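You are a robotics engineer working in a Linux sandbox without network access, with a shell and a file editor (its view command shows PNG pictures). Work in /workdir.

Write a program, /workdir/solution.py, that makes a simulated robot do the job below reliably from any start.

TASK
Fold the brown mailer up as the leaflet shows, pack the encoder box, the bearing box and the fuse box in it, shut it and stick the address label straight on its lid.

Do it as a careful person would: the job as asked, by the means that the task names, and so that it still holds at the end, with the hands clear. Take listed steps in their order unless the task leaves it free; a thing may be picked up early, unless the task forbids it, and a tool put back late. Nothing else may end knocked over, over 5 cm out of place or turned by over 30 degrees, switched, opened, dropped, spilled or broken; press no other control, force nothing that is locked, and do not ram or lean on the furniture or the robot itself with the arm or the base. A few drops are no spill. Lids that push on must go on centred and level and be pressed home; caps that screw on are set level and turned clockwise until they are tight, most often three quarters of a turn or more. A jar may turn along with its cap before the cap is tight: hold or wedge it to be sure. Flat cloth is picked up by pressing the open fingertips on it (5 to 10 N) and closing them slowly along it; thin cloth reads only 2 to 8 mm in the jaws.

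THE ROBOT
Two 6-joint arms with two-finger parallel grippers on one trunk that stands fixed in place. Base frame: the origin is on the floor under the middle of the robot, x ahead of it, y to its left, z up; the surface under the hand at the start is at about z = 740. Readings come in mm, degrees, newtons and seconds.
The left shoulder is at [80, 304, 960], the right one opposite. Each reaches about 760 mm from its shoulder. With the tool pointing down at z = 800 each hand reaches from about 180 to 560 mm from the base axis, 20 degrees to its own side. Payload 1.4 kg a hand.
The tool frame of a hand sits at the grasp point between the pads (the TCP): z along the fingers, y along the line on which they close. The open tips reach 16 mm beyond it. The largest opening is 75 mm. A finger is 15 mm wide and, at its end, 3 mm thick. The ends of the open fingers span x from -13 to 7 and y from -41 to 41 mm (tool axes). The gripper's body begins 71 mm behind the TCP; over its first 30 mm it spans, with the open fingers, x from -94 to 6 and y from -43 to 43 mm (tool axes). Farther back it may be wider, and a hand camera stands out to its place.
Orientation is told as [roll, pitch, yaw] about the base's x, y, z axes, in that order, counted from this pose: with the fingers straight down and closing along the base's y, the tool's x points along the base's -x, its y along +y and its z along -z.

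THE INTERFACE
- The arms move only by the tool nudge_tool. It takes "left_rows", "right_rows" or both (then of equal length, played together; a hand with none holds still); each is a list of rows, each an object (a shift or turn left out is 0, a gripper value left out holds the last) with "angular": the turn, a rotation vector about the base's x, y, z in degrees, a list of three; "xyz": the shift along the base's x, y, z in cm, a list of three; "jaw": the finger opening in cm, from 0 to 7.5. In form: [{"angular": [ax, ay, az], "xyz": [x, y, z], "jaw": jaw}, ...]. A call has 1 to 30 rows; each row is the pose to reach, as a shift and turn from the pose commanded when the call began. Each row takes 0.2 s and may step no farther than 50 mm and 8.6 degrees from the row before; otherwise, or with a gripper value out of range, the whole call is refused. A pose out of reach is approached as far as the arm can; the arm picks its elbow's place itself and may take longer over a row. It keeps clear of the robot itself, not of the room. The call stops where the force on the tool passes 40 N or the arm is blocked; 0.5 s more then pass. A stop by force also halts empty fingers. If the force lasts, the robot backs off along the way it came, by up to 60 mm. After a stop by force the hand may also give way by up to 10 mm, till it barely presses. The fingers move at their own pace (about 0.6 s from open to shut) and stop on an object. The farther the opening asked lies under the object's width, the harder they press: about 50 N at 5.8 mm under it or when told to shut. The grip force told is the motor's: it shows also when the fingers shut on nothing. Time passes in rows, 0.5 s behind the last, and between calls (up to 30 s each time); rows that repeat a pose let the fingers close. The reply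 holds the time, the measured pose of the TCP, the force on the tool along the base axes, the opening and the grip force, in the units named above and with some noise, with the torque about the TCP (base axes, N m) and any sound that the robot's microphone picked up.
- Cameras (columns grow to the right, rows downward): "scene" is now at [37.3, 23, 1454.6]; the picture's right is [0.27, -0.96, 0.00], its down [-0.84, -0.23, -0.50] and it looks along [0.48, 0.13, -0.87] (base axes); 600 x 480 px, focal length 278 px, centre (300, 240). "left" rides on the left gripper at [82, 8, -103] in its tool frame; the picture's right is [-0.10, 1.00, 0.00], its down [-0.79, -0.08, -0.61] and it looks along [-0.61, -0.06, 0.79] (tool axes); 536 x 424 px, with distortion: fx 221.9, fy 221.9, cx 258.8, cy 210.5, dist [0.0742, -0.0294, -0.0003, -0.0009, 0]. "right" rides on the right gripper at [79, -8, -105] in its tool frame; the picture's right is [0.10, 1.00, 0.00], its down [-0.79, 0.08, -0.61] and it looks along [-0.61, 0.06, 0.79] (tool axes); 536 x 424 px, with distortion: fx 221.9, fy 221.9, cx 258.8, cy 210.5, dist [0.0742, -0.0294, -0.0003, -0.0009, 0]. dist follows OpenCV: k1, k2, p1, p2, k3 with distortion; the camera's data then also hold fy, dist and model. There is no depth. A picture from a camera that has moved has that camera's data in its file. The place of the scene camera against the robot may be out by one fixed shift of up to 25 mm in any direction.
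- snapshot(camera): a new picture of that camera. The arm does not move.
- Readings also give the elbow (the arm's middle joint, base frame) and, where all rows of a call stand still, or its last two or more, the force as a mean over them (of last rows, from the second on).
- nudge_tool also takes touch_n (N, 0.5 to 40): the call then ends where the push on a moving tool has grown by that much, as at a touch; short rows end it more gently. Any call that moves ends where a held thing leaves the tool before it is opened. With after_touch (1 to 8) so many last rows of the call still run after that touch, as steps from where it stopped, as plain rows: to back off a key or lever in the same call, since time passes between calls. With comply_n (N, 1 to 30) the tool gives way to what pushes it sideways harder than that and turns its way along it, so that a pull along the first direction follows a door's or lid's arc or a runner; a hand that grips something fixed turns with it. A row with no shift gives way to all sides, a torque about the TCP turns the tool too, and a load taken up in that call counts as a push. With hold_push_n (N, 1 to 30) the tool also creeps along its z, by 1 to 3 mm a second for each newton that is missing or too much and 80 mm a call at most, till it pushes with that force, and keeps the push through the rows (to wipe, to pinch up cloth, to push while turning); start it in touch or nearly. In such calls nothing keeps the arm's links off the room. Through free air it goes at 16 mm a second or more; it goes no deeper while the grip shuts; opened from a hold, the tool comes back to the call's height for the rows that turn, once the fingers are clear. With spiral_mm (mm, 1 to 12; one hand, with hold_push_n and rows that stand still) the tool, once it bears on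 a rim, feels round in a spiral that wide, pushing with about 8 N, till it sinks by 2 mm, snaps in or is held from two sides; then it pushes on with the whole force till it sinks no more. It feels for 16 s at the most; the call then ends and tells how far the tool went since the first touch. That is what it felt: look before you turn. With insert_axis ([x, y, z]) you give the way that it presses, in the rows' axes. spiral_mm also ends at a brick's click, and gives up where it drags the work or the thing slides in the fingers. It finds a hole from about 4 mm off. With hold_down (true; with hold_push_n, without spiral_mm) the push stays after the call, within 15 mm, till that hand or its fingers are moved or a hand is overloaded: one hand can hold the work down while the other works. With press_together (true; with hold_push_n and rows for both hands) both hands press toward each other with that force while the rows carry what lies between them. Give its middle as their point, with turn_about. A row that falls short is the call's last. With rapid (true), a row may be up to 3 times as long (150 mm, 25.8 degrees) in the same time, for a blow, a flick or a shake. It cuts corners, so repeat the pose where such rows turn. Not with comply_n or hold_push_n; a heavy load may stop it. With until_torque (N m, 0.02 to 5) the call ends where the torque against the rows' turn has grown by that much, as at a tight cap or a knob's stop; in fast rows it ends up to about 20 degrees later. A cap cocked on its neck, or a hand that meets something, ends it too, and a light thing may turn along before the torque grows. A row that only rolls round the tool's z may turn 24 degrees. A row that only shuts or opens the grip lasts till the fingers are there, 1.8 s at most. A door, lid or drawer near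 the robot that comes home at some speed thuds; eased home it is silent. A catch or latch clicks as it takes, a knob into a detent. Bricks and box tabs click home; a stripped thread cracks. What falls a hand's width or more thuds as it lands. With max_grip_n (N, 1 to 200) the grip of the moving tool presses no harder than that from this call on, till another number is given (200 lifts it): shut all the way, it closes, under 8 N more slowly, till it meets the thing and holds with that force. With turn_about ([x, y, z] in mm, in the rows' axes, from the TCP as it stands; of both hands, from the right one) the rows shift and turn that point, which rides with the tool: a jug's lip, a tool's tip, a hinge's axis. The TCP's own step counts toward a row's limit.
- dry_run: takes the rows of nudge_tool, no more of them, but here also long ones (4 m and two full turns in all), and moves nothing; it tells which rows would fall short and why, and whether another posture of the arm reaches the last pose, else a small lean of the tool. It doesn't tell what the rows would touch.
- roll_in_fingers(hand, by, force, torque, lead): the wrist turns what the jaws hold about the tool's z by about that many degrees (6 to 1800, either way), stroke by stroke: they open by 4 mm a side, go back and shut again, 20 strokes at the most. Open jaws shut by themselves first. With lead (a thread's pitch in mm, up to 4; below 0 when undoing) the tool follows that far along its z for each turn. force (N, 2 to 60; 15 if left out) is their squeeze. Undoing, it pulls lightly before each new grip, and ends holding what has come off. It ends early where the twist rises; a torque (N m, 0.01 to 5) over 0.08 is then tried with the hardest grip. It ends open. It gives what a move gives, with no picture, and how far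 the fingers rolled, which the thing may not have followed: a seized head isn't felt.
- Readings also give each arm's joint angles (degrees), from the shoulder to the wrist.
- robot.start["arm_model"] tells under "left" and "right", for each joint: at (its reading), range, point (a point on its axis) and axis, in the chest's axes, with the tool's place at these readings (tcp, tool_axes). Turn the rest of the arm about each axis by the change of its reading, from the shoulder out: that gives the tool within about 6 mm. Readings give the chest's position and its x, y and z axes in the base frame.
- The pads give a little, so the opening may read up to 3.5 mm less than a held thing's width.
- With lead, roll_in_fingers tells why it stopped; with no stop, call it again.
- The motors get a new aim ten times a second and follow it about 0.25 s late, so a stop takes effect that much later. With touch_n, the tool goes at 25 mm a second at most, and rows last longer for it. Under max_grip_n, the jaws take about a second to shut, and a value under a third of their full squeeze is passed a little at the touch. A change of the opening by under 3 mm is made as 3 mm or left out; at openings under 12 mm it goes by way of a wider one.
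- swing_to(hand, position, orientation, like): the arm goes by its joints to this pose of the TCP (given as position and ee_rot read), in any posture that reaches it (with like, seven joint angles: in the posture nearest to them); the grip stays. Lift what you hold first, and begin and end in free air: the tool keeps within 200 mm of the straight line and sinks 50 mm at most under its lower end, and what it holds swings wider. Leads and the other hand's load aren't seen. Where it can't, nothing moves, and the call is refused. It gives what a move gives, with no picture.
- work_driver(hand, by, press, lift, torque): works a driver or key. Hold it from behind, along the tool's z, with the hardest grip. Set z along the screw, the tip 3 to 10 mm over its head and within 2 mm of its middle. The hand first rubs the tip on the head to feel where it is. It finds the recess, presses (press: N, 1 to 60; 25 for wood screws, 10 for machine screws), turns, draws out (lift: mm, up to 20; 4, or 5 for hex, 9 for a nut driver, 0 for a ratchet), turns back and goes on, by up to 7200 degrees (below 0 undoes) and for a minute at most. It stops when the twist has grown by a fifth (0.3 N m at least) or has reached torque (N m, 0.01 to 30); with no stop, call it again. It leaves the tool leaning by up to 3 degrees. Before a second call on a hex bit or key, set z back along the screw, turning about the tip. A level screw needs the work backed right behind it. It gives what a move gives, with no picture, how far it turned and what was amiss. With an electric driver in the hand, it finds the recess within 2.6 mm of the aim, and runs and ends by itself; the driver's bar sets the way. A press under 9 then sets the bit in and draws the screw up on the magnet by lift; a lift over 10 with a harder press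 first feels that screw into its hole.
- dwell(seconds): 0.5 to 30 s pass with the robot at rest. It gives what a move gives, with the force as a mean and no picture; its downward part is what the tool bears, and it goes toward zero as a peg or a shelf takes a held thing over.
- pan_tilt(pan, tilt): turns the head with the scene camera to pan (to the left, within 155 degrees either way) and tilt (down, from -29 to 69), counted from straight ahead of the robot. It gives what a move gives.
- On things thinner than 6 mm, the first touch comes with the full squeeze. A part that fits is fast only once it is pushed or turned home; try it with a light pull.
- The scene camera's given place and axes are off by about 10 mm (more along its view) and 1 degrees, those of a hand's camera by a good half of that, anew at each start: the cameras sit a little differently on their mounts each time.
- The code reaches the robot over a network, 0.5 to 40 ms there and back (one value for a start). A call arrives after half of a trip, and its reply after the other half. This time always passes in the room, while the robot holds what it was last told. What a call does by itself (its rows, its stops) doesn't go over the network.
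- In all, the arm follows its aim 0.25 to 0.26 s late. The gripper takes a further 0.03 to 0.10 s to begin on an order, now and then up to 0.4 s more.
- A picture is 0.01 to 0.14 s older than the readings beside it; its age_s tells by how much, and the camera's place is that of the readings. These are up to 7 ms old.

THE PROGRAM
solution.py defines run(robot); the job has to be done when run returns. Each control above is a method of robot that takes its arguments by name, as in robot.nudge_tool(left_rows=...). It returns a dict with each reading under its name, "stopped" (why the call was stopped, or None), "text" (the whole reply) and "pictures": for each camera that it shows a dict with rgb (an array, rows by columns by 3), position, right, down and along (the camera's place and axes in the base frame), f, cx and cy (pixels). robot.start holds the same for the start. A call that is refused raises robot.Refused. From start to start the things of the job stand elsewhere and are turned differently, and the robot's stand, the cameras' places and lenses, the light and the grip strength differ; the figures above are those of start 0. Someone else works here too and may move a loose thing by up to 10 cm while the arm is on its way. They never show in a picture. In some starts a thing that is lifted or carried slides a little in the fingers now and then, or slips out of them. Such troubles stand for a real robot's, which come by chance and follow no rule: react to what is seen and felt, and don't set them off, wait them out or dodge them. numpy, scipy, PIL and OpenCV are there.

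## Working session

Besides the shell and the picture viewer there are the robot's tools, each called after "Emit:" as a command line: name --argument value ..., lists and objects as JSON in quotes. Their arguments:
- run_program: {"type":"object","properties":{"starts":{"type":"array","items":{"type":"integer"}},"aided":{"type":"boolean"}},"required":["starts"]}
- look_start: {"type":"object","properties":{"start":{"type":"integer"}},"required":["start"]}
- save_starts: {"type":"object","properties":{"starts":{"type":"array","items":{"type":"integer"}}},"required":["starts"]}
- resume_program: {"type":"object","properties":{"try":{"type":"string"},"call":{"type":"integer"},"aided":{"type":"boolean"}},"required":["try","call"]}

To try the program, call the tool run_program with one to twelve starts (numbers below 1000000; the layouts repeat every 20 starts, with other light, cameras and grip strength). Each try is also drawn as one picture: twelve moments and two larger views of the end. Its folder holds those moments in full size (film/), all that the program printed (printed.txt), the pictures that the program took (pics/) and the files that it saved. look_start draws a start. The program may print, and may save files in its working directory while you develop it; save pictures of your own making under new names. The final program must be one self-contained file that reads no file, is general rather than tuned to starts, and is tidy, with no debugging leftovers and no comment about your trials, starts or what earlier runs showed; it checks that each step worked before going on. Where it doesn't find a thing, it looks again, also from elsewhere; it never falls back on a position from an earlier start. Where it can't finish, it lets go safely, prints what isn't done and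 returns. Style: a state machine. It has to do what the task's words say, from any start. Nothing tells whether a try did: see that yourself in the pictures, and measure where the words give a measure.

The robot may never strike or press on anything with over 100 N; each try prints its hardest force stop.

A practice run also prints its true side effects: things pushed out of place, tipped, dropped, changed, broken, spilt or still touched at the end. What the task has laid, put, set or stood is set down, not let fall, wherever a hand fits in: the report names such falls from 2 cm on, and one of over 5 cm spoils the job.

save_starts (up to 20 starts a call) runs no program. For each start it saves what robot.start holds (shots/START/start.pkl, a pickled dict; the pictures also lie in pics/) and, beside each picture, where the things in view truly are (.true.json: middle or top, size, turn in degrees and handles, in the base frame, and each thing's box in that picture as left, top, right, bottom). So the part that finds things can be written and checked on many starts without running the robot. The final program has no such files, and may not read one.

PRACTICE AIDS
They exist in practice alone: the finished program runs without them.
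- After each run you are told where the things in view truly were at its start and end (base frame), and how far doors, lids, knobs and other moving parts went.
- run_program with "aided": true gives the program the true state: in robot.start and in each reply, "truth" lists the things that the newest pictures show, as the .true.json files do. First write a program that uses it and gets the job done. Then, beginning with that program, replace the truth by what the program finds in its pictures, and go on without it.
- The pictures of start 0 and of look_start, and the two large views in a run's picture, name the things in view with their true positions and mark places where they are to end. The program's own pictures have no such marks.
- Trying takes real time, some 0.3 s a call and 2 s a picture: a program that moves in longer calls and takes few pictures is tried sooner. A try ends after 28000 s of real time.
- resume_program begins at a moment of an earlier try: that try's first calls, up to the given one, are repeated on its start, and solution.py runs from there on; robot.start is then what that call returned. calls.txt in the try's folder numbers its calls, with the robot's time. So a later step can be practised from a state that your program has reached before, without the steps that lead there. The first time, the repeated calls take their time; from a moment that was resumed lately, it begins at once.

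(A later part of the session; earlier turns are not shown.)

```bash
cd /workdir && cat src/i_job.py
```

```text
# ------------------------------------------------------------------- the job

class Work:
    """A piece of work on the mailer: the place that suits it, how it is done, how it leaves the creases, and its test.

    An outcome gives (angle, spread) for each crease that changes; mishaps are the outcomes of its known failures."""

    def __init__(self, name, home, act, outcome=(), done=None, mishaps=()):
        self.name, self.home, self.act, self.done = name, np.array(home, float), act, done
        self.outcome, self.mishaps = dict(outcome), mishaps

    def after(self, mailer, outcome=None):
        outcome = self.outcome if outcome is None else outcome
        return mailer.bent({name: angle for name, (angle, _) in outcome.items() if angle is not None})


def side_works(s):
    name, home = SIDES[s > 0], (405, 85, 90 * s)
    ears = lambda angle, spread: {("ear", s, e): (angle, spread) for e in (-1, 1)}
    chain = lambda *angles: {(part, s): each for part, each in zip(("outer", "top", "inner"), angles)}
    walls = {FRONT: (None, 5), BACK: (None, 5)}
    return [
        Work(f"turn the {name} ears in", home, functools.partial(prepare_side, s=s), {**ears(53, 14), ("inner", s): (14, 6), **walls},
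             lambda m: min(m["ear", s, -1], m["ear", s, 1]) >= EAR_TURNED and m["inner", s] >= CRACKED),
        Work(f"roll the {name} side in", home, functools.partial(roll_side, s=s), {**chain((88, 3), (86, 2), (94, 2)), **ears(88, 1), **walls},
             lambda m: m.locked(s),
             [{**chain((48, 14), (top, 16), (inner, 16)), **ears(58, 8), **walls} for top, inner in ((85, 25), (45, 50), (10, 20))])]


FLAT, OPEN = (375, 55, 0), (375, 50, -50)
SQUARE = {(part, s): (90, 0) for part in ("outer", "top", "inner") for s in (-1, 1)}
FOLDS = [
    Work("crack the tuck flap", FLAT, functools.partial(crack, flap="tuck"), {"tuck": (19, 7)}, lambda m: m["tuck"] > 10),
    Work("crack the front wall", FLAT, functools.partial(crack, flap=FRONT), {FRONT: (17, 7)}, lambda m: m[FRONT] > 10),
    Work("raise the back wall", FLAT, raise_back, {BACK: (58, 12), "lid": (1, 8), "tuck": (None, 5)}, lambda m: m[BACK] > 38,
         [{BACK: (1, 8), "lid": (60, 15), "tuck": (None, 10)}]),
    Work("raise the front wall", FLAT, raise_front, {FRONT: (53, 10), BACK: (None, 3)}, lambda m: m[FRONT] > 38),
    *side_works(-1), *side_works(1),
    Work("set the walls upright", FLAT, set_walls, {FRONT: (87, 6), BACK: (90, 5), "lid": (2, 4), **SQUARE},
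         lambda m: m[BACK] > 85 and m[FRONT] > 74),
    *[Work(f"fold the {SIDES[s > 0]} wing", (380, 55, -87), functools.partial(fold_wing, s=s),
           {("wing", s): (92, 7), "lid": (0, 7), FRONT: (90, 3)}, lambda m, s=s: m["wing", s] > 85) for s in (1, -1)],
    Work("open the lid", OPEN, open_lid, {"lid": (-38, 10), "tuck": (None, 6)}, lambda m: m["lid"] < -25),
    Work("bend the tuck flap", OPEN, bend_tuck, {"lid": (-57, 7), "tuck": (64, 9)}, lambda m: m["lid"] < -45 and m["tuck"] > 52)]
SHUT = {"lid": (91, 3), "tuck": (88, 1), ("wing", -1): (89, 1), ("wing", 1): (89, 1)}
WORK_ZONE = np.array([380.0, 85.0])
PACK_LEANS = (18, 15, 22, 26, 30)
CALIBRATION_VIEWS = [(0, 0, 0, 290), (-45, 0, -25, 230), (-100, 15, 0, 290), (-90, -30, -15, 200), (-20, -35, 0, 230),
                     (30, 0, -15, 260), (0, -10, 10, 190)]          # yaw, two tilts and the distance

STATES = ("survey", "calibrate", "clear", "centre", "fold", "pack", "shut", "peel", "stick", "smooth")


class Job:
    """A state machine: each state does one thing, checks it and returns the next state."""

    MOST_TRIES = 5

    def __init__(self, robot):
        self.rig = Rig(robot)
        self.troubles = Trouble, robot.Refused, ValueError, IndexError, cv2.error
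        self.state, self.fold_number, self.tries = "survey", 0, collections.Counter()
        self.sightings, self.packed, self.unsure = [], [], None

    def run(self):
        while self.state != "done":
            step = self.state, self.fold_number, len(self.packed)
            self.tries[step] += 1
            if self.tries[step] > self.MOST_TRIES:
                return self.give_up()
            try:
                self.state = getattr(self, self.state)()
            except self.troubles as trouble:
                print(f"{self.state}: {trouble}")
                self.recover()
        self.park()
        print("The mailer is folded, packed, shut and labelled.")

    # ---- states

    def survey(self):
        rig = self.rig
        rig.play({arm: line(arm.goal, parked(arm), jaw=75) for arm in rig.arms.values()})
        rig.take(rig.robot.pan_tilt(pan=0, tilt=(60, 52, 68)[self.tries["survey", 0, 0] % 3 - 1]))
        view = rig.overview()
        rig.white = view.table_colour(np.array([440, 0, TABLE]), (130, 450))
        view.balance(rig.white)
        blank = find_blank(view)
        if not blank:
            raise Trouble("the mailer is not to be seen")
        rig.mailer = Fit([view], blank, doubts(8, 4)).mailer
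        self.map_table(view)
        return "calibrate"

    def calibrate(self):
        self.sight_blank()
        self.map_table(self.rig.overview())
        return "clear"

    def clear(self):
        """Puts the boxes that lie in the way, or badly for packing, aside."""
        for name in sorted(GOODS, key=lambda name: np.linalg.norm(self.find_box(name).place[:2] - WORK_ZONE), reverse=True):
            self.put_aside(name)
        return "centre"

    def centre(self):
        """Brings the blank into the arms' best reach and calibrates them once more there."""
        before = self.rig.mailer.place
        self.bring(FOLDS)
        if np.abs(self.rig.mailer.place - before).max() > 20:
            self.sight_blank()
        return "fold"

    def fold(self):
        work = FOLDS[self.fold_number]
        if not work.done(self.rig.mailer):
            self.perform(FOLDS[self.fold_number:])
        if not work.done(self.rig.mailer):
            raise Trouble(f"failed to {work.name}")
        self.fold_number += 1
        return "fold" if self.fold_number < len(FOLDS) else "pack"

    def pack(self):
        rig, name = self.rig, list(GOODS)[len(self.packed)]
        level = sum(GOODS[other][2] for other in self.packed)
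        if name in rig.table.boxes or not self.lies_inside(name, level):
            self.put_in(name, level)
        self.packed.append(name)
        return "pack" if len(self.packed) < len(GOODS) else "shut"

    def put_in(self, name, level):
        rig = self.rig
        work = lambda grip: Work("pack", OPEN, functools.partial(pack, grip=grip, width=GOODS[name][1], level=level))
        self.bring([work(box_grip(PACK_LEANS[0], 8)), self.closing()], REGRIP * (4 if level else 2))
        grips = [box_grip(lean, 8) for lean in PACK_LEANS]
        grips = [grip for grip in grips if work_cost(rig, work(grip).act, rig.mailer, rig.mailer.place[None])[0] < HOPELESS]
        if not self.box_poses(self.find_box(name), grips):
            self.put_aside(name)
        grip = self.pick(name, grips)
        self.observe([rig.mailer], [rig.right])
        work(grip).act(rig, rig.mailer)
        self.watch({"lid": 3, "tuck": 2, ("wing", -1): 3, ("wing", 1): 3})
        if not self.lies_inside(name, level):
            raise Trouble(f"the {name} is not in the mailer")

    def shut(self):
        for s in (-1, 1):
            if self.rig.mailer["wing", s] > 96.5:
                self.perform([Work("ease the wing", OPEN, functools.partial(ease_wing, s=s), {("wing", s): (89, 6)})])
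        self.bring([self.closing()])
        self.perform([Work("shut the lid", OPEN, shut, SHUT, mishaps=[{"lid": (43, 15), "tuck": (57, 15)}])], False)
        if self.rig.mailer["lid"] < 84:
            raise Trouble("the lid is not shut")
        return "peel"

    def peel(self):
        self.watch(arms=())
        self.label_hand = self.label_side()
        take_label(self.rig, self.sight_label(self.label_hand), self.label_hand)
        return "stick"

    def stick(self):
        """Sees how the label sits in the fingers and lays it on the lid."""
        rig, side = self.rig, self.label_hand
        if not len(rig.right.load):
            return "smooth"
        self.observe([rig.mailer], [])
        rig.reach(rig.right, over_lid(rig.mailer, side), settle=1)
        held = rig.right.pose * held_label(side)
        rig.reach(rig.left, vantage(rig, rig.left, held.p, facing(rig.mailer.place[2] - 50, 0), 230), 75, settle=2)
        seen = find_label_near(rig.look(rig.left), held)
        if not seen and self.tries["stick", self.fold_number, len(self.packed)] % 2:
            raise Trouble("the label is not seen in the fingers")
        if not seen and find_label(rig.overview()):
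            rig.right.load = np.zeros((0, 3))
            return "peel"
        rig.go(rig.left, rig.left.goal.shifted(-50 * rig.left.goal.R[:, 2]))
        lay_label(rig, rig.mailer, side, held_label(side) * (seen or held).inv() * rig.right.pose)
        return "smooth"

    def smooth(self):
        rig = self.rig
        self.watch()
        middle = rig.mailer.pose * Pose([*LABEL_AT, LID_TOP])
        seen = [pose for view in self.views if (pose := find_label_near(view, middle))]
        if not seen:
            raise Trouble("the label is not on the lid")
        self.park(rig.right)
        smooth_label(rig, rig.mailer, rig.mailer.pose.inv()(np.mean([pose.p for pose in seen], 0))[:2])
        return "done"

    # ---- seeing

    def map_table(self, view):
        boxes = {name: box for name in GOODS if (box := find_box(view, name))}
        label = find_label(view)
        if not label:
            raise Trouble("the label is not to be seen")
        self.rig.table = Table(view, self.rig.mailer, label, boxes)

    def sight_blank(self):
        """Calibrates the arms and the scene camera by views of the flat blank."""
        rig, views = self.rig, []
        self.park()
        blank = self.fitted([rig.overview()], [rig.mailer], {}).mailer
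        for arm in rig.arms.values():
            s, own = -arm.link.sign, []
            for yaw, roll, pitch, distance in CALIBRATION_VIEWS:
                axes = turn([roll * s, pitch, 0]) @ turn(Z * s * yaw) @ FINGERS_DOWN
                rig.reach(arm, vantage(rig, arm, blank.pose([0, 30, 0]), axes, distance), 75, settle=2)
                own.append(rig.look(arm))
            self.park(arm)
            if not self.sightings:
                arm.white = np.median([view.table_colour(blank.pose.p, (250, 250)) for view in own], 0)
                for view in own:
                    view.balance(arm.white)
            views += [(arm, view) for view in own]
        overview = rig.overview()
        rig.mailer = self.fitted([overview], [blank], {}).mailer
        if np.abs(rig.mailer.place - blank.place).max() > 4:
            raise Trouble("the mailer was moved meanwhile")
        for doubt in ((12, 4), (4, 1))[bool(self.sightings):]:
            fresh = []
            for arm, view in views:
                view.pose, view.doubt = arm.camera(view.joints, arm.errors), np.repeat(doubt, 3).astype(float)
                fresh.append(Sighting(arm, view, blank))
            fresh = [sighting for sighting in fresh if sighting.sound]
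            if min(sum(sighting.arm is arm for sighting in fresh) for arm in rig.arms.values()) < 3:
                raise Trouble("the hands' cameras see too little of the blank")
            blank = calibrate(list(rig.arms.values()), self.sightings + fresh)
        self.sightings += fresh
        overview.doubt = np.repeat((6, 0.4) if rig.head else (15, 1.0), 3)
        rig.mailer, rig.head = blank, Fit([overview], blank, doubts()).views[0].pose

    def fitted(self, views, guesses, spreads, shift=3.0):
        """The best fit from some guesses; if none suits the pictures, from farther afield."""
        for widen in (1, 12):
            far = min(shift * widen, 45)
            fits = [Fit(views, guess, doubts(far, far / 2.8, bent_creases(guess) | spreads)) for guess in guesses]
            fit = max(fits, key=lambda fit: fit.merit)
            if fit.agreeing > 0.5 * fit.expected:
                return fit
        if fit.agreeing < 0.3 * fit.expected:
            raise Trouble("the mailer does not look as it should")
        return fit

    def observe(self, guesses, arms, spreads=(), shift=3.0):
        """Finds the mailer anew, and the loose boxes too."""
        rig = self.rig
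        overview = rig.overview()
        self.views = [rig.look(arm) for arm in arms] + [overview]
        rig.mailer = self.fitted(self.views, guesses, dict(spreads), shift).mailer
        boxes = {name: find_box(overview, name, Block(box.size, box.place)) or box for name, box in rig.table.boxes.items()}
        rig.table.update(rig.table.label, boxes)

    def still_there(self, arm):
        """Tells by a glance from where a hand is whether the mailer lies as it was last seen."""
        rig = self.rig
        fit = Fit([rig.look(arm), rig.overview()], rig.mailer, doubts(3, 1.2, bent_creases(rig.mailer)))
        if fit.agreeing > 0.5 * fit.expected and np.abs(fit.mailer.place - rig.mailer.place).max() < 7:
            rig.mailer = fit.mailer
        return rig.mailer is fit.mailer

    def watch(self, spreads=(), guesses=None, shift=3.0, arms=None):
        """Takes the free hands to where they see the mailer from either side, and observes it."""
        rig = self.rig
        guesses = guesses or [rig.mailer]
        arms = [arm for arm in rig.arms.values() if not len(arm.load)] if arms is None else arms
        middle = guesses[0].locate(CORNERS, CORNER_PANEL).mean(0)
        for arm in sorted(arms, key=lambda arm: arm.goal.p[2]):
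            rig.reach(arm, vantage(rig, arm, middle, facing(63 * arm.link.sign, 27), 380), settle=1)
            if arm.stopped:
                rig.resync(arm)
        self.observe(guesses, arms, spreads, shift)

    def search(self, arm, finder, centres):
        """Looks for a thing with the scene camera, then with a hand's from place to place."""
        rig = self.rig
        self.park()
        if found := finder(rig.overview()):
            return found
        for centre in centres:
            heading = np.degrees(np.arctan2(*(centre - arm.link.root[:2])[::-1]))
            rig.reach(arm, vantage(rig, arm, np.r_[centre, TABLE], facing(heading, 5), 300), settle=2)
            if found := finder(rig.look(arm)):
                return found
        raise Trouble("a thing is nowhere to be seen")

    def find_box(self, name, anew=False):
        table = self.rig.table
        if anew or name not in table.boxes:
            centres = np.array([(x, y) for y in (300, 100, 480) for x in (270, 450, 600)], float)
            table.update(table.label, table.boxes | {name: self.search(self.rig.left, lambda view: find_box(view, name), centres)})
        return table.boxes[name]

    def find_label(self):
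        table = self.rig.table
        centres = np.array([(x, y) for y in (-300, -480, -130) for x in (350, 550)], float)
        table.update(self.search(self.rig.right, find_label, centres), table.boxes)
        return table.label

    def sight_label(self, side):
        """The label as the right hand sees it from close by, at the height at which it feels the feeder's top."""
        rig, arm = self.rig, self.rig.right
        for _ in range(3):
            label = self.find_label()
            pose = label.pose * label_grip(40, side)
            rig.reach(arm, pose.shifted(-70 * pose.R[:, 2]), 60, settle=2)
            view = rig.look(arm)
            seen = find_label(view)
            if seen and np.linalg.norm((seen.pose.p - label.pose.p)[:2]) < 25:
                spots = [seen.pose([43 * s, 20, 0]) for s in (-1, 1)]
                level = feel_level(rig, arm, max(spots, key=lambda spot: arm.spare(Pose(spot, pose.R) * Pose(-TIP))), pose.R)
                return Block(LABEL, (*view.on_level(view.project(seen.pose.p), level)[:2], seen.place[2]), level)
        raise Trouble("the label is not where it was seen")

    def lies_inside(self, name, level):
        rig = self.rig
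        stack = rig.mailer.pose(STACK + Z * level)
        expected = Block(GOODS[name], (*stack[:2], rig.mailer.place[2]), stack[2])
        boxes = [find_box(view, name, expected) for view in self.views]
        if not any(boxes):
            rig.reach(rig.left, vantage(rig, rig.left, stack, facing(rig.mailer.place[2], -5), 260), settle=2)
            boxes = [find_box(rig.look(rig.left), name, expected)]
        return any(box and (np.abs(rig.mailer.pose.inv()(box.pose.p)[:2]) < (55, 30)).all() for box in boxes)

    # ---- moving things

    def park(self, *arms):
        for arm in arms or self.rig.arms.values():
            if np.linalg.norm(arm.goal.p - parked(arm).p) > 30:
                self.rig.reach(arm, parked(arm))

    def place_cost(self, works, places):
        """How badly places suit the first work, and a little how they suit those that could follow there."""
        rig, first, mailer = self.rig, works[0], self.rig.mailer
        off = places - first.home
        near = np.abs(wrap(off[:, 2])) < 36
        cost = np.where(near, 1.5 * np.linalg.norm(off[:, :2], axis=1) + 10 * np.abs(wrap(off[:, 2])), 10 * HOPELESS)
        for work in works:
            if abs(work.home[2] - first.home[2]) > 10:
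                break
            more = work_cost(rig, work.act, mailer, places[near])
            mailer = work.after(mailer)
            more += shape_cost(rig.table, mailer, places[near])
            cost[near] += more if work is first else np.minimum(more, 4 * REGRIP)
        return cost

    def bring(self, works, bearable=2 * REGRIP):
        """Moves the mailer, grip by grip, to where the works go well."""
        rig = self.rig
        for _ in range(12):
            mailer = rig.mailer
            here = (self.place_cost(works, mailer.place[None]) + shape_cost(rig.table, mailer, mailer.place[None]))[0]
            if here < bearable:
                return
            cost, grip, places = way_to(rig, mailer, self.place_cost(works, PLACES))
            if isinstance(grip, WallGrip) and here > cost + REGRIP / 2:
                self.park(rig.other(grip.arm))
            place = grip.slide(mailer, places) if grip and here > cost + REGRIP / 2 else None
            if place is None:
                if here >= HOPELESS:
                    raise Trouble(f"there is no place to {works[0].name}")
                return
            rig.mailer = Mailer(place, mailer.angles)
            self.watch({FRONT: 6, BACK: 5} if mailer[FRONT] > 32 else {}, shift=10)
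        raise Trouble("the mailer does not come into place")

    def perform(self, works, move=True):
        """Does the first of some works where it goes well, and sees how it came out."""
        rig, work = self.rig, works[0]
        if move:
            self.bring(works)
        sketch, before = Sketch(work.act, rig.mailer), rig.mailer
        side, pose, jaw = sketch.first
        arm = rig.arms[side]
        if not getattr(sketch, rig.other(arm).side).steps:
            self.park(rig.other(arm))
        rig.reach(arm, pose, jaw, settle=1)
        if not self.still_there(arm):
            self.watch(shift=12)
            if np.abs(rig.mailer.place - before.place).max() > 12:
                raise Trouble("the mailer has been moved")
        before, outcomes = rig.mailer, [work.outcome, *work.mishaps]
        guesses = [work.after(before, outcome) for outcome in outcomes] + [before]
        spreads = {name: spread for outcome in outcomes[::-1] for name, (_, spread) in outcome.items()}
        self.unsure = guesses, spreads
        work.act(rig, before)
        rig.mailer = guesses[0]
        self.watch(spreads, guesses, 6)
        self.unsure = None

    def box_poses(self, box, grips, spare=3.5):
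        """The grips by which the left hand can lift a box, each with the tool's pose."""
        arm, ends = self.rig.left, (box.pose, box.pose * Pose(R=turn(Z * 180)))
        poses = [(grip, end * grip) for grip in grips for end in ends]
        return [(grip, pose) for grip, pose in poses if min(arm.spare(pose), arm.spare(pose.shifted(60 * Z))) > spare]

    def pick(self, name, grips):
        """Lifts a box, after a close look at it, by the first of some grips that can; returns the grip."""
        rig, arm = self.rig, self.rig.left
        for _ in range(4):
            box = self.find_box(name)
            if not (poses := self.box_poses(box, grips)):
                break
            grip, pose = poses[0]
            rig.reach(arm, pose.shifted(60 * Z), 75, settle=2)
            seen = find_box(rig.look(arm), name, Block(box.size, box.place))
            if not seen:
                self.find_box(name, True)
                continue
            others = {other: each for other, each in rig.table.boxes.items() if other != name}
            rig.table.update(rig.table.label, others | {name: seen})
            if np.linalg.norm(seen.pose.p - box.pose.p) < 15 and (poses := self.box_poses(seen, [grip], 2)):
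                rig.table.update(rig.table.label, others)
                self.taken_at = min((each for _, each in poses), key=lambda each: np.linalg.norm(each.minus(pose)))
                take_box(rig, seen, self.taken_at)
                return grip
        raise Trouble(f"the {name} cannot be taken")

    def spot_for(self, name, grip):
        """The best place for a box to wait that a grip reaches, and by how much it beats the box's own."""
        rig, box, table = self.rig, self.find_box(name), self.rig.table
        spots = np.mgrid[250:640:15, 150:620:15].reshape(2, -1).T.astype(float)
        radial = np.degrees(np.arctan2(*(spots - rig.left.link.root[:2]).T[::-1]))
        places = np.vstack([box.place, box.place + [0, 0, 180], np.c_[spots, radial]])
        rim = placed(places, np.mgrid[-1:1:3j, -1:1:3j, 0:1].reshape(3, -1).T * (box.size + [0, 30, 0]) / 2 + Z * TABLE)
        boxes = table.boxes
        table.update(table.label, {other: each for other, each in boxes.items() if other != name})
        room = table.clearance(rim).min(1)
        table.update(table.label, boxes)
        off_card = cdist(places[:, :2], rig.mailer.locate(SKIN, SKIN_PANEL)[:, :2]).min(1) - 60
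        spare = lambda grip: reach_left(rig.left, [grip.shifted(Z * (TABLE + up)) for up in (0, 60)], places)
        cost = (np.maximum(410 - np.linalg.norm(places[:, :2] - WORK_ZONE, axis=1), 0)
                + 300 * (shortfall(spare(box_grip(PACK_LEANS[0], 8)) - 3, 6) + shortfall(table.support(rim).min(1), 20)))
        cost[2:] += (40 + 300 * (shortfall(room, 20) + shortfall(off_card, 20)) + HOPELESS * (spare(grip) < 4))[2:]
        return places[2 + cost[2:].argmin()], cost[:2].min() - cost[2:].min()

    def put_aside(self, name):
        """Moves a box to a better place to wait, if there is one."""
        rig = self.rig
        grips = [box_grip(lean, 5) for lean in (10, 20, 0, -10, 30, -20, 38, -30, -38, 45)]
        for attempt in range(3):
            if poses := self.box_poses(self.find_box(name, attempt > 0), grips):
                break
            pull_box(rig, self.find_box(name))
        else:
            raise Trouble(f"the {name} is out of reach")
        place, gain = self.spot_for(name, poses[0][0])
        if gain > 0:
            spot = Block(GOODS[name], place)
            grip = self.pick(name, [grip for grip in grips if self.box_poses(spot, [grip])])
            pose = self.box_poses(spot, [grip])[0][1]
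            rig.reach(rig.left, pose.shifted(45 * Z))
            leave_box(rig, pose.shifted(-3 * Z), spot.size[1], 22, 55)
            rig.table.update(rig.table.label, rig.table.boxes | {name: spot})

    def label_side(self):
        """The side of the right hand's camera with which it can both take and lay the label."""
        rig = self.rig

        def cost(side):
            pose = rig.table.label.pose * label_grip(40, side)
            spare = min(rig.right.margin(pose), rig.right.margin(pose.shifted(-70 * pose.R[:, 2])))
            laying = functools.partial(lay_label, camera_side=side)
            return work_cost(rig, laying, rig.mailer, rig.mailer.place[None])[0] + 4000 * shortfall(spare, 7)

        return min((-1, 1), key=cost)

    def closing(self):
        """All that is done once the mailer is shut and can no longer be moved."""
        side = self.label_side()

        def act(rig, mailer):
            shut(rig, mailer)
            lay_label(rig, mailer, side)
            smooth_label(rig, mailer)

        return Work("shut and label it", OPEN, act)

    # ---- when things go wrong

    def free_hands(self):
        """Lets go of the mailer and draws the hands back from it; a box in the hand goes back to where it lay."""
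        rig, left = self.rig, self.rig.left
        if left.width < 30:
            left.load = np.zeros((0, 3))
        for arm in rig.arms.values():
            pose = arm.pose
            if pose.p[2] < TABLE + 190:
                width = None if len(arm.load) else min(arm.width + 20 * (arm.width > 0.3), 75)
                back = [Step(pose, width)] * 2 + line(pose, pose.shifted(45 * Z - 25 * pose.R[:, 2]), mm=12)
                for steps in (back, [Step(pose.shifted(25 * (X + Z)), width)] * 2):
                    with contextlib.suppress(*self.troubles):
                        rig.play({arm: steps}, **({} if len(arm.load) else {"max_grip_n": 200}))
                        break
        if len(left.load):
            rig.reach(left, self.taken_at.shifted(40 * Z))
            leave_box(rig, self.taken_at, left.width, 20, 55)

    def recover(self):
        """Frees the hands and finds the mailer again."""
        if self.rig.head:
            guesses, spreads = self.unsure or ([self.rig.mailer], {})
            with contextlib.suppress(*self.troubles):
                self.free_hands()
                self.watch(spreads, guesses, 12)
                self.unsure = None

    def give_up(self):
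        print("Not done:", self.state)


def run(robot):
    Job(robot).run()
```

```bash
cd /workdir && cat src/f_work.py
```

```text
# ------------------------------------------------------- working on the card

TIP = np.array([1.0, 0, 16])        # the middle of the fingers' ends
OUTER, INNER = 1, -1
CRACKED, EAR_TURNED = 7, 38         # the least angles at which a cracked flap and a folded ear rest
CREASE = 0.6                        # N mm with which each millimetre of a crease resists


def ray(angle):
    """The direction of a flap that is bent by this angle, as (inward, up)."""
    return np.array([-cosd(angle), sind(angle)])


def blend(keys, rows):
    """Rows of numbers that lead evenly from each key to the next."""
    keys = np.array(keys, float)
    return [a + (b - a) * (i + 1) / rows for a, b in zip(keys, keys[1:]) for i in range(rows)]


class Bench:
    """One hand's work across a crease of the mailer, told as (inward, up) from a point on the crease.

    The fingers close in that plane. The hand is the one whose camera then faces the robot."""

    def __init__(self, rig, mailer, hinge, out, camera_side, tilt=0.0):
        self.rig, self.origin, self.tilt = rig, mailer.pose([*hinge, -CARD / 2]), tilt
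        self.axes = np.array([-mailer.pose.R @ out, Z])
        self.camera_side = mailer.pose.R @ camera_side
        self.arm, self.other = (rig.left, rig.right)[::1 if np.cross(out, camera_side)[2] > 0 else -1]

    def hand(self, at, lean, width=0.0, pad=OUTER):
        """The tool's pose with one pad's end at a point and the hand's top leaning outward."""
        R = tool_axes(np.array([sind(lean), -cosd(lean)]) @ self.axes, self.camera_side) @ turn(-Y * self.tilt)
        middle = np.asarray(at) + pad * width / 2 * np.array([cosd(lean), sind(lean)])
        return Pose(self.origin + middle @ self.axes - R @ TIP, R)

    def pad(self, pad):
        """Where one pad's end is now."""
        pose = self.arm.pose
        across = self.axes @ pose.R[:, 1]
        return self.axes @ (pose(TIP) - self.origin) - pad * self.arm.width / 2 * across * np.sign(across[0])

    def step(self, at, lean, width=0.0, pad=OUTER, jaw=None, push=(0, 0)):
        return Step(self.hand(at, lean, width, pad), jaw, np.asarray(push, float) @ self.axes)

    def play(self, steps, settle=1, **options):
        return self.rig.play({self.arm: steps}, settle, **options)

    def enter(self, step, drop=30, jaw=0):
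        above = step.pose.shifted(Z * drop)
        self.rig.reach(self.arm, above, jaw)
        self.play(line(above, step.pose, mm=12))

    def lead(self, keys, rows=3):
        """Moves the inner pad from key to key; the keys are (inward, up, lean, opening)."""
        for pair in zip(keys, keys[1:]):
            self.play([self.step((inward, up), lean, width, INNER, width) for inward, up, lean, width in blend(pair, rows)])

    def rise(self, height=40):
        self.play(line(self.arm.goal, self.arm.goal.shifted(Z * height), mm=20), 0)

    def hold(self, inward, lean, aside=0.0, force=18):
        """The other hand presses the card down with its closed fingers, leaning away."""
        pose = self.hand((inward, CARD / 2), -lean).shifted(self.camera_side * aside)
        press(self.rig, self.other, pose(TIP), pose.R, force)

    def let_go(self):
        let_go(self.rig, self.other)

    def crack(self, length, width, tilt=42, force=22):
        """Breaks a flat crease: one pad takes the flap's edge, the other presses inside the crease, the hand tips inward."""
        table = -CARD / 2
        outer = lambda gap, lean=7, up=0, **how: self.step((-length - gap, table + up), lean, width, **how)
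        self.enter(outer(8, up=12), jaw=width)
        self.play(line(self.arm.goal, outer(8).pose, mm=5) + [outer(8, push=(0, -3))]
                  + [outer(gap, push=(2.5, -2.5)) for gap in (4, 0, -3, -4)])
        gap = -length - self.pad(OUTER)[0]
        self.play([outer(gap, lean, push=(0, -force * k)) for lean, k in ((5, 0.15), (3, 0.2), (2.3, 0.35), (2.3, 0.5))])
        at = np.array([self.pad(INNER)[0], CARD / 2])
        inner = lambda lean, width, k, jaw=None, off=(0, 0): self.step(at + off, lean, width, INNER, jaw, (0, -force * k))
        self.play([inner(2.3, width, 0.7, width - 4), inner(1.3, width - 1, 1), inner(0.3, width - 1, 1),
                   inner(-0.7, width - 2, 1, width - 11)], 2, max_grip_n=8)
        at[0], held = self.pad(INNER)[0], self.arm.width
        self.play([inner(-lean, held, 1) for lean in np.linspace(3, tilt, round(tilt / 3.5))])
        loose = min(self.arm.width + 3.5, 75)
        self.play([inner(-tilt, self.arm.width, 0.35)], 0)
        self.play([inner(-tilt, loose, 0.2, loose), inner(-tilt, loose, 0, off=(0, 2)), inner(-tilt, loose, 0, off=(-2, 6))]
                  + [inner(-tilt + 4 * i, loose, 0, off=(-2 - 2 * i, 6 + 13 * i)) for i in (1, 2, 3)], 0, max_grip_n=200)

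    def behind(self, angle, radius, lean, push=0.0, base=(0, 0)):
        """The closed fingers' ends on the back of a flap."""
        at = base + ray(angle) * radius - ray(angle + 90) * (CARD / 2 + 3)
        return self.step(np.maximum(at, [-999, 2.5]), lean, jaw=0, push=ray(angle + 90) * push)

    def sweep(self, keys, crease, rows=5):
        """Turns a cracked flap with the closed fingers; the keys are (angle, radius, lean)."""
        self.enter(self.behind(*keys[0]))
        rows = np.array([keys[0]] + blend(keys, rows))
        self.play([self.behind(*row, 1.2 * CREASE * crease / row[1] * (row[0] > last[0])) for last, row in zip(rows, rows[1:])])


def bench_for(rig, mailer, flap):
    """The bench at a flap's crease, the flap's length and the opening that spans it."""
    kind, s = flap if isinstance(flap, tuple) else (flap, 1)
    hinge, out, camera_side, length, width = {
        "inner": ((s * INNER_HINGE, -24), s * X, s * Y, 71.3, 74),
        "tuck": ((-15, TUCK_HINGE), Y, -X, 65.9, 70),
        "wall": ((-30, s * HALF_DEPTH), s * Y, -X, 72.5, 75)}[kind]
    return Bench(rig, mailer, hinge, out, camera_side), length, width


def crack(rig, mailer, flap):
    bench, length, width = bench_for(rig, mailer, flap)
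    bench.arm = rig.left
    bench.crack(length, width, 27 if "inner" in flap else 42)


def raise_back(rig, mailer):
    """Gets under the cracked tuck flap and lifts the lid by it, which bends the back wall's crease."""
    bench = Bench(rig, mailer, (-15, HALF_DEPTH), Y, -X)
    bench.hold(74, 42)
    bench.sweep([(0, 245, 40), (0, 204, 40), (20, 209, 40), (50, 209, 42), (80, 185, 42), (105, 130, 40), (131, 105, 36)], 170)
    bench.play([bench.behind(*row) for row in blend([(131, 105, 36), (90, 130, 42), (58, 190, 42), (48, 240, 42)], 3)], 0)
    bench.let_go()


def raise_front(rig, mailer, top=116):
    bench = bench_for(rig, mailer, ("wall", -1))[0]
    bench.hold(48, 18)
    bench.sweep([(0, 90, 40), (0, 60, 40), (45, 58, 42), (85, 56, 42), (top, 56, 36)], 170)
    bench.play([bench.behind(*row) for row in blend([(top, 56, 36), (80, 58, 42), (45, 66, 42), (35, 90, 42)], 3)], 0)
    bench.rise()
    bench.let_go()


def side_bench(rig, mailer, s, aside=0.0):
    return Bench(rig, mailer, (s * HALF_LENGTH, aside), s * X, s * Y)


def ear_path(mailer, s, e):
    """The steps that bring the closed fingers behind an ear, turn it inward and take them away again."""
    ear, wall = ("ear", s, e), ("wall", e)
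    outward, behind_wall = mailer.pose.R @ (s * X), mailer.pose.R @ (e * Y)
    R = tool_axes(-sind(41) * outward - cosd(41) * Z, Z)

    def behind(angle, radius=28, gap=0.0, load=1.0):
        risen = load * np.interp(angle, (0, 15, 60, 105), (0, 1, 0.9, 0.1)) * np.clip(77 - mailer[wall], 0, 26)
        frame = mailer.bent({wall: mailer[wall] + risen, ear: angle}).frame(ear)
        normal = frame.R[:, 2]
        gap += CARD + np.abs(normal @ R[:, :2]) @ [8, 3]
        at = frame([s * (EAR_HINGE + radius), e * (HALF_DEPTH + 38), -gap])
        return Step(Pose(at - R @ TIP, R), 0, 1.5 * load * min(angle / 15, 1) * normal)

    start = behind(0, 32).pose.shifted(24 * behind_wall)
    beside = start.shifted(40 * outward + 25 * Z)
    off = behind(50, 30, 6, 0.3).pose
    return ([Step(beside)] + line(beside, start, mm=15),
            line(start, behind(0).pose, mm=10) + [behind(angle) for angle in (4, 8, 12, 16, 20, *np.linspace(25, 112, 13))],
            [behind(angle, load=0.6) for angle in (95, 78, 60)] + line(off, off.shifted(45 * outward + 25 * Z), mm=18))


def fold_ear(rig, mailer, s, e):
    """Pokes an ear of the leaning front or back wall inward from behind; the wall rises under the push."""
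    entry, push, back = ear_path(mailer, s, e)
    rig.reach(rig.left, entry[0].pose, 0)
    rig.play({rig.left: entry[1:]}, 1)
    rig.play({rig.left: push}, 1)
    rig.play({rig.left: back})


def curl_side(bench):
    """Lifts a side by its cracked inner wall, then pushes it over just behind its top, which breaks that crease too.

    The finger slides toward the top only while the side is slack: under load it would fold the inner wall alone."""
    def behind(outer, top, inner, radius, width=0.0, force=0.0):
        angle = outer + top + inner
        normal = ray(angle + 90)
        at = WALL * ray(outer) + 7 * ray(outer + top) + radius * ray(angle) - normal * (1.5 + 3 * abs(sind(angle + 43)))
        return bench.step(np.maximum(at, [-999, 1.5]), 43, width, INNER, width, normal * force)

    lift = [(0, 0, 0, 88, 0, 0), (0, 0, 0, 60, 0, 0), (15, 4, 15, 58, 0, 0.4), (42, 6, 19, 58, 0, 0.5), (74, 8, 22, 59, 0, 0.6)]
    deeper = [lift[-1], (44, 0, 10, 55, 0, 0), (46, 0, 10, 19, 0, 0)]
    over = [deeper[-1], (66, 3, 13, 19, 20, 0.3), (87, 5, 17, 20, 46, 0.5), (99, 9, 22, 22, 48, 0.5)]
    bench.enter(behind(*lift[0]))
    for keys in (lift, deeper, over):
        bench.play([behind(*row) for row in blend(keys, 4)])
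    bench.lead([(24, 92, 43, 48), (39, 78, 35, 54), (36, 62, 20, 48)])


def regain_side(bench, outer):
    """Takes a side that is already curled over between the open fingers."""
    def behind(angle, radius, lean, width):
        return bench.step(ray(angle) * radius - ray(angle + 90) * 4, lean, width, jaw=width)

    keys = [(outer - 4, 55, 43, 75), (75, 52, 35, 66)]
    start = behind(*keys[0]).pose
    bench.rig.reach(bench.arm, start.shifted(-45 * start.R[:, 2]), 75)
    bench.play(line(bench.arm.goal, start, mm=12) + [behind(*row) for row in blend(keys, 6)])
    bench.lead([(*bench.pad(INNER), 35, 66), (36, 62, 20, 48)], 5)


def seat_tab(bench):
    """Pinches the doubled wall near its foot until its tab stands over the slot, and strokes it down till it clicks."""
    on = lambda up, width, push=0, inward=-1.5: bench.step((inward, up), 0, width, jaw=width, push=(0, -push))
    bench.lead([(36, 62, 20, 48), (37, 45, 8, 46), (41, 26, 0, 47), (43, 11, 0, 48)])
    for _ in range(3):
        bench.play([on(11, width, 0, inward) for width, inward in blend([(48, -5), (16, -1.5)], 7)] + [on(15, 16), on(19, 16)])
        if bench.arm.width < 19:
            break
        bench.play([on(up, 48, 0, -5) for up in (19, 19, 19, 15, 11, 11)])
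    clicks = bench.rig.clicks
    for width in (9, 10, 8, 9, 7, 9):
        clicked = bench.rig.clicks > clicks
        bench.play([on(up, width, push) for up, push in ((19, 1), (16, 2), (13, 3), (9, 4), (6, 5))], 2)
        bench.play([on(up, 16) for up in (10, 14, 19)])
        if clicked:
            break
    bench.play([on(up, 30) for up in (19, 30, 50, 70, 100)], 0)


def wall_grip(s, camera_side):
    """The tool's pose, in the mailer's frame, with the fingers on either side of a locked side wall."""
    R = tool_axes(-Z, camera_side * Y)
    return Pose([s * (HALF_LENGTH - 0.5), 0, 45] - R @ TIP, R)


def take_wall(rig, arm, pose, push=0.0):
    rig.reach(arm, pose.shifted(45 * Z), 40)
    rig.play({arm: line(arm.goal, pose, mm=14) + [Step(pose, 20), Step(pose, 14)]})
    rig.play({arm: [Step(pose, 0)]}, 2, max_grip_n=25)
    rig.expect(arm, 0.5, 14)
    if push:
        rig.play({arm: [Step(arm.pose, push=-Z * push)]}, 1)


def leave_wall(rig, arm):
    pose = arm.pose
    rig.play({arm: [Step(pose)] + [Step(pose, 34)] * 2 + line(pose, pose.shifted(45 * Z), mm=18)}, max_grip_n=200)


@contextlib.contextmanager
def holding_for_side(rig, mailer, s, astride=False):
    """The right hand holds the mailer while the left works on a side: by the finished side or, before that, by the floor.

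    Set astride the floor, the open fingers also keep the front and back walls from rising too far."""
    if s > 0:
        take_wall(rig, rig.right, mailer.pose * wall_grip(-s, 1), 8)
    elif astride:
        press(rig, rig.right, mailer.pose([50, 0, 0]), leaning(mailer, 0, 25, X), 18, 70, 75)
    else:
        side_bench(rig, mailer, s).hold(158, 25, aside=33)
    yield
    if s > 0:
        leave_wall(rig, rig.right)
    else:
        let_go(rig, rig.right, 70 if astride else 30)


def prepare_side(rig, mailer, s):
    """Turns a side's ears in and cracks the crease of its inner wall, as far as that is still to do."""
    with holding_for_side(rig, mailer, s, True):
        for e in (-1, 1):
            if mailer["ear", s, e] < EAR_TURNED:
                fold_ear(rig, mailer, s, e)
        if mailer["inner", s] < CRACKED:
            crack(rig, mailer, ("inner", s))


def roll_side(rig, mailer, s):
    bench = side_bench(rig, mailer, s, 5 * s)
    with holding_for_side(rig, mailer, s):
        if mailer["top", s] + mailer["inner", s] > 70:
            regain_side(bench, mailer["outer", s])
        else:
            curl_side(bench)
        seat_tab(bench)


def leaning(mailer, back, right=0.0, camera_side=-X):
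    """Tool axes with the hand's top leaning toward the mailer's back and its right."""
    return mailer.pose.R @ tool_axes(-np.array([np.tan(np.radians(right)), np.tan(np.radians(back)), 1]), camera_side)


def touch(frame, point, R, face=-1, gap=0.0, push=0.0):
    """The step that brings the closed fingers' ends onto a panel's outer (-1) or inner (1) face."""
    gap += CARD / 2 + np.abs(frame.R[:, 2] @ R[:, :2]) @ [8, 3]
    return Step(Pose(frame([*point, face * gap - CARD / 2]) - R @ TIP, R), 0, -face * push * frame.R[:, 2])


def press(rig, arm, point, R, force, drop=25, jaw=0):
    """Sets the fingers down on a point and keeps them pressed there."""
    pose = Pose(point - R @ TIP, R)
    rig.reach(arm, pose.shifted(Z * drop), jaw)
    steps = line(arm.goal, pose.shifted(Z * 12), mm=20) + line(pose.shifted(Z * 12), pose.shifted(-3 * Z), mm=8)
    rig.play({arm: steps + [Step(steps[-1].pose, push=-Z * force * k) for k in (0.5, 1)]}, 1)


def let_go(rig, arm, height=30):
    pose = arm.pose
    rig.play({arm: [Step(pose)] + line(pose, pose.shifted(Z * height), mm=20)})


def set_walls(rig, mailer):
    """Pushes the back and front walls upright against each other, until the ears snap under the side walls' tops."""
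    def on(e, angle, push=0.0, gap=0.0, radius=55):
        frame = mailer.bent({("wall", e): angle}).frame(("wall", e))
        return touch(frame, (-30, e * (HALF_DEPTH + radius)), leaning(mailer, e * 44), gap=gap, push=push)

    left, right = rig.left, rig.right
    press(rig, right, mailer.pose([-30, 18, 0]), leaning(mailer, -36), 18)
    start = on(1, mailer["wall", 1]).pose
    rig.reach(left, start.shifted(mailer.pose.R @ [0, 70, 0]), 0)
    rig.go(left, start, mm=15)
    rig.play({left: [on(1, a, 3) for a in np.linspace(mailer["wall", 1], 78, 5)] + [on(1, 85, push) for push in (3, 5, 7, 8)]}, 2)
    rig.play({left: [on(1, 90, 1), on(1, 90)]}, 1)
    let_go(rig, right, 30)
    rig.reach(right, on(-1, mailer["wall", -1] - 10, radius=95).pose, 0)
    rig.go(right, on(-1, mailer["wall", -1] - 5).pose, mm=12)
    rig.play({right: [on(-1, a, 2) for a in np.linspace(mailer["wall", -1], 78, 6)]}, 1)
    rig.play({arm: [on(e, angle, push) for push in (3, 5, 7, 8)] for arm, e, angle in ((left, 1, 90), (right, -1, 85))}, 2)
    rig.play({arm: [on(e, 90, gap=gap) for gap in (0, 12, 30, 50)] for arm, e in ((left, 1), (right, -1))})


def front_grip(s, lean=18.0):
    """The tool's pose, in the mailer's frame, with the fingers on either side of the upright front wall near one end."""
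    R = tool_axes([-s * sind(lean), 0, -cosd(lean)], s * X)
    return Pose([s * 30, -HALF_DEPTH, 50] - R @ TIP, R)


def fold_wing(rig, mailer, s):
    """Folds a wing of the upright lid right over, so that it springs back no farther than square."""
    arm = rig.right if s > 0 else rig.left

    def behind(angle, give, radius, back, out, gap, push):
        frame = mailer.bent({"lid": mailer["lid"] + give, ("wing", s): angle}).frame(("wing", s))
        return touch(frame, (s * (WING_HINGE + radius), LID_HINGE + 48), leaning(mailer, back, s * out, -s * X), gap=gap, push=push)

    over = [(0, 0, 48, 6, 40, 20, 0), (0, 0, 48, 6, 40, 0, 0), (25, 8, 49, 4, 42, 0, 1.8), (65, 5, 49, 0, 44, 0, 1.8),
            (105, -2, 48, -8, 47, 0, 1.3), (145, -6, 45, -21, 50, 0, 1.2), (176, -14, 42, -28, 50, 0, 1.7)]
    back = [(140, -4, 46, -15, 49, 0, 0), (80, 0, 48, 0, 45, 8, 0)]
    start = behind(*over[0]).pose
    take_wall(rig, rig.other(arm), mailer.pose * front_grip(-s), 2)
    rig.reach(arm, start.shifted(-30 * start.R[:, 2]), 0)
    rig.go(arm, start, mm=15)
    rig.play({arm: [behind(*row) for row in blend(over, 4)]}, 6)
    rig.play({arm: [behind(*row) for row in blend(over[-1:] + back, 4)]})
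    rig.go(arm, arm.goal.shifted(-35 * arm.goal.R[:, 2]))
    leave_wall(rig, rig.other(arm))


def open_lid(rig, mailer, most=-80):
    """Hooks the tuck flap from the side and bends the lid back."""
    def hook(angle, gap=0.0, push=0.0):
        frame = mailer.bent({"lid": angle, "tuck": mailer["tuck"] + max(angle - mailer["lid"], -25) / 5}).frame("tuck")
        R = leaning(mailer, np.interp(angle, (-60, 0), (0, -12)), np.interp(angle, (-60, 0), (-25, -42)))
        return touch(frame, (-40, TUCK_HINGE + 32), R, 1, gap, push)

    start = hook(mailer["lid"], 20).pose
    take_wall(rig, rig.right, mailer.pose * front_grip(1), 2)
    rig.reach(rig.left, start.shifted(-50 * start.R[:, 2]), 0)
    rig.play({rig.left: line(rig.left.goal, start, mm=15) + [hook(a, push=1) for a in np.linspace(mailer["lid"], most, 14)]}, 1)
    rig.play({rig.left: [hook(a) for a in np.linspace(most, -30, 6)]})
    rig.go(rig.left, rig.left.goal.shifted(40 * Z))
    leave_wall(rig, rig.right)


def bend_tuck(rig, mailer, lid=-108, most=122):
    """Takes the tuck flap by its edge and leads it down behind the box, which bends both its crease and the lid's."""
    def on(lid, tuck, width, beyond=0.0):
        frame = mailer.bent({"lid": lid, "tuck": tuck}).frame("tuck")
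        R = frame.R @ tool_axes([sind(35), -cosd(35), 0], -X)
        return Step(Pose(frame([0, TUCK_HINGE + 40, -CARD / 2]) - R @ (TIP + Z * beyond), R), width)

    start = mailer["lid"], mailer["tuck"]
    take_wall(rig, rig.right, mailer.pose * front_grip(1), 2)
    rig.reach(rig.left, on(*start, 50, 45).pose, 50)
    rig.play({rig.left: line(rig.left.goal, on(*start, 50).pose, mm=15) + [on(*start, 14)] * 2})
    rig.play({rig.left: [on(*start, 0)]}, 2, max_grip_n=20)
    rig.play({rig.left: [on(*row, 0) for row in blend([start, (lid, most)], 14)]}, 1)
    rig.wait(10)
    rest = 0.6 * (lid + 15), 0.6 * (most - 15)
    rig.play({rig.left: [on(*row, 0) for row in blend([(lid, most), rest], 8)]})
    rig.play({rig.left: [on(*rest, 40)] * 2 + line(on(*rest, 40).pose, on(*rest, 40, 45).pose, mm=20)}, max_grip_n=200)
    leave_wall(rig, rig.right)


def ease_wing(rig, mailer, s, to=91):
    """Pushes a wing that stands too far in back out; from that side it hardly springs."""
    def on(angle, gap=0.0, push=0.0):
        frame = mailer.bent({("wing", s): angle}).frame(("wing", s))
        return touch(frame, (s * (WING_HINGE + 48), LID_HINGE + 50), leaning(mailer, -10, 15 * s), 1, gap, push)

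    arm, angle = rig.left, mailer["wing", s]
    rig.reach(arm, on(angle, 15).pose.shifted(40 * Z), 0)
    rig.go(arm, on(angle, 15).pose, mm=15)
    rig.play({arm: [on(angle, 5)] + [on(a, push=0.6) for a in np.linspace(angle, to, 4)]}, 2)
    rig.play({arm: [on(angle, 8)] + line(on(angle, 8).pose, on(angle, 8).pose.shifted(40 * Z))})


def shut(rig, mailer):
    """Closes the lid with the fingers astride it and the tuck flap, which they keep bent till it is behind the front wall."""
    bench = Bench(rig, mailer, (0, HALF_DEPTH), Y, -X, 28)
    ridge = lambda lid: np.array([0, WALL]) + (TUCK_HINGE - LID_HINGE) * ray(90 + lid)
    on_lid = lambda lid: ridge(lid) - 36 * ray(90 + lid) + CARD / 2 * ray(lid)

    def astride(lid, tuck, push=0.0, alone=1, gap=0.0):
        on_tuck = ridge(lid) + 40 * ray(90 + lid + tuck) + (CARD / 2 + gap) * ray(lid + tuck)
        span = on_tuck - on_lid(lid)
        lean = min(np.degrees(np.arctan2(span[1], span[0])), np.interp(lid, (-60, -10), (20, 36)))
        width = min(np.linalg.norm(span) + 25 * alone, 70)
        return bench.step(on_tuck, lean, width, INNER, width, push * ray(180 + lid + tuck * alone))

    def atop(lid, push, lean, width):
        return bench.step(on_lid(lid), lean, width, OUTER, width, push * ray(180 + lid))

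    start = mailer["lid"], mailer["tuck"], 0, 1
    rig.reach(bench.arm, astride(*start, 20).pose, astride(*start).jaw)
    bench.play([astride(*start, 20), astride(*start, 10)])
    over = [start, (-35, 74, 1.5, 1), (-20, 90, 2.5, 1), (-12, 108, 3, 1), (-8, 120, 3.5, 1), (-4, 124, 0.3, 0),
            (15, 124, 0, 0), (36, 124, 0, 0), (48, 124, 0.3, 0), (60, 122, 0.5, 0)]
    for keys in zip(over, over[1:]):
        bench.play([astride(*row) for row in blend(keys, 4)])
    home = [(60, 0.5, -26, 42), (63, 2, -20, 50), (67, 2.5, -10, 62), (74, 2.5, 0, 74), (84, 3, 0, 74), (90, 4, 0, 74)]
    for keys in zip(home, home[1:]):
        bench.play([atop(*row) for row in blend(keys, 3)])
    bench.play([atop(90, 8, 0, 74)], 2)
    bench.rise(60)


# ------------------------------------------------- the boxes and the label

STACK = np.array([0.0, 3, 0])                   # where the boxes go in the mailer
LID_TOP, LABEL_AT = WALL - 1, (20.0, -2.0)


def box_grip(lean, height):
    """The tool's pose, in a box's frame, across its width with the hand's top leaning toward the camera's side."""
    R = tool_axes([sind(lean), 0, -cosd(lean)], -X)
    return Pose(Z * height - R @ TIP, R)


def take_box(rig, box, pose):
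    arm, width = rig.left, box.size[1]
    rig.go(arm, pose.shifted(24 * Z), settle=1, mm=10, jaw=75)
    rig.go(arm, pose, settle=1, mm=4)
    rig.play({arm: [Step(pose, width + 6)] * 2})
    rig.play({arm: [Step(pose, 0)]}, 3, max_grip_n=15)
    rig.expect(arm, width - 6, width + 3)
    arm.load = pose.inv()(box.pose(np.mgrid[-1:1:5j, -1:1:3j, 0:2:2j].reshape(3, -1).T * box.size / 2))
    rig.go(arm, pose.shifted(40 * Z), mm=15)


def pull_box(rig, box):
    """Slides a box that no grip reaches a little way toward the middle of the left hand's range."""
    arm, way = rig.left, unit([440 - box.place[0], 280 - box.place[1], 0])
    heading = np.degrees(np.arctan2(*(box.pose.p - arm.link.root)[1::-1]))
    poses = [Pose(box.pose([along, 0, box.size[2]]), facing(heading + aside, tilt)) * Pose(-TIP)
             for along in (-15, 0, 15) for aside in (-40, 0, 40) for tilt in (-25, 0, 25, 40)]
    pose = max(poses, key=arm.spare)
    press(rig, arm, pose(TIP), pose.R, 5)
    rig.play({arm: line(arm.goal, arm.goal.shifted(55 * way), mm=10, push=3 * way - 5 * Z)}, 1)
    let_go(rig, arm)


def leave_box(rig, pose, width, room, height):
    """Lowers the box that the left hand holds to a pose, opens by so much room and rises."""
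    arm = rig.left
    rig.expect(arm, width - 6, width + 3)
    rig.play({arm: line(arm.goal, pose.shifted(Z * 20), mm=15) + line(pose.shifted(Z * 20), pose, mm=5)}, 2)
    arm.load = np.zeros((0, 3))
    rig.play({arm: [Step(pose, min(width + room, 75))] * 2 + line(pose, pose.shifted(Z * height), mm=12)}, max_grip_n=200)


def pack(rig, mailer, grip, width, level):
    """Takes the held box over the left wall and sets it on the stack; at the floor the walls keep the hand a little short."""
    pose = mailer.pose * Pose(STACK + Z * (level - 1 if level else 8)) * grip
    above = mailer.pose * Pose(STACK + Z * 100) * grip
    beside = above.shifted(mailer.pose.R @ [-190, -20, 5])
    rig.reach(rig.left, beside)
    rig.go(rig.left, above, mm=30, settle=1)
    leave_box(rig, pose, width, 5, above.p[2] - pose.p[2])
    rig.go(rig.left, beside)


def label_grip(tilt, camera_side):
    """The tool's pose, in the label's frame, with the fingers on either face of its free end."""
    R = tool_axes([0, sind(tilt), -cosd(tilt)], camera_side * X)
    return Pose([0, -21, 1] - R @ TIP, R)


def feel_level(rig, arm, point, R):
    """The height at which the closed fingers meet a level face near a point."""
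    pose = Pose(point - R @ TIP, R)
    rig.reach(arm, pose.shifted(40 * Z), 0)
    rig.go(arm, pose.shifted(16 * Z), settle=1, mm=8)
    lag = lambda: arm.pose.p[2] - arm.goal.p[2]
    free = lag()
    while lag() < free + 5:
        if arm.goal.p[2] < pose.p[2] - 24:
            raise Trouble("the fingers feel nothing")
        rig.go(arm, arm.goal.shifted(-4 * Z), settle=1)
    level = arm.pose(TIP)[2] - np.abs(R[2, :2]) @ [8, 3]
    let_go(rig, arm)
    return level


def held_label(camera_side):
    """Where the label should be, in the axes of the tool that holds it; its weight bends it a little."""
    R = label_grip(48, camera_side).R.T @ turn(-X * 45)
    return Pose(TIP + R @ [0, 21, 0], R)


def take_label(rig, label, camera_side):
    arm, pose = rig.right, label.pose * label_grip(40, camera_side)
    rig.reach(arm, pose.shifted(-40 * pose.R[:, 2]), 44)
    rig.go(arm, pose, mm=10, settle=1)
    rig.play({arm: [Step(pose, width) for width in (24, 12, 0)]}, 3)
    arm.load = held_label(camera_side)(Block(LABEL, (0, 0, 0), 0).corners)
    rig.go(arm, pose.shifted(label.pose.R @ [0, -20, 60]), mm=8, settle=1)


def over_lid(mailer, camera_side, v=-4, up=65, width=0.0):
    """The tool's pose with the lower finger's end over the label's place on the lid."""
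    R = mailer.pose.R @ label_grip(48, camera_side).R
    tips = [LABEL_AT[0], LABEL_AT[1] + v + cosd(48) * width / 2, LID_TOP + up + sind(48) * width / 2]
    return Pose(mailer.pose(tips) - R @ TIP, R)


def lay_label(rig, mailer, camera_side, mend=Pose()):
    """Sets the label's far end on the lid and lays it down; the left hand holds it there while the right one slips off.

    The mending pose, in the tool's axes, makes up for how the label really sits in the fingers."""
    arm, at = rig.right, lambda *where: over_lid(mailer, camera_side, *where) * mend
    rig.reach(arm, at(), settle=1)
    for angle in (45, 40, 34, 26, 16, 6):
        rig.go(arm, at(36 - 57 * cosd(angle), 57 * sind(angle)), settle=1, mm=4)
    arm.load = np.zeros((0, 3))
    press(rig, rig.left, mailer.pose([LABEL_AT[0], LABEL_AT[1] + 17, LID_TOP]), leaning(mailer, 18, -25), 5)
    rig.play({arm: [Step(at(-21, 6, width), width) for width in (5, 10, 14)]}, 2)
    rig.go(arm, at(-66, 6, 14), mm=4)
    rig.go(arm, arm.goal.shifted(Z * 40))
    let_go(rig, rig.left)


def smooth_label(rig, mailer, middle=LABEL_AT):
    """Presses the label on, spot by spot."""
    R = leaning(mailer, 0, -25)
    spots = [(0, 0), (0, -24), (-17, -26), (17, -26), (17, 0), (-17, 0), (-17, 26), (0, 26), (17, 26)]
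    poses = [Pose(mailer.pose([*np.add(middle, spot), LID_TOP + 3]) - R @ TIP, R) for spot in spots]
    rig.reach(rig.left, poses[0].shifted(30 * Z), 0)
    for pose in poses:
        steps = [Step(pose.shifted(Z * up), push=-Z * push) for up, push in ((12, 0), (12, 0), (3, 0), (-2, 3), (-2, 6), (-2, 6), (3, 0), (12, 0))]
        rig.play({rig.left: steps})
    rig.go(rig.left, poses[-1].shifted(40 * Z))
```

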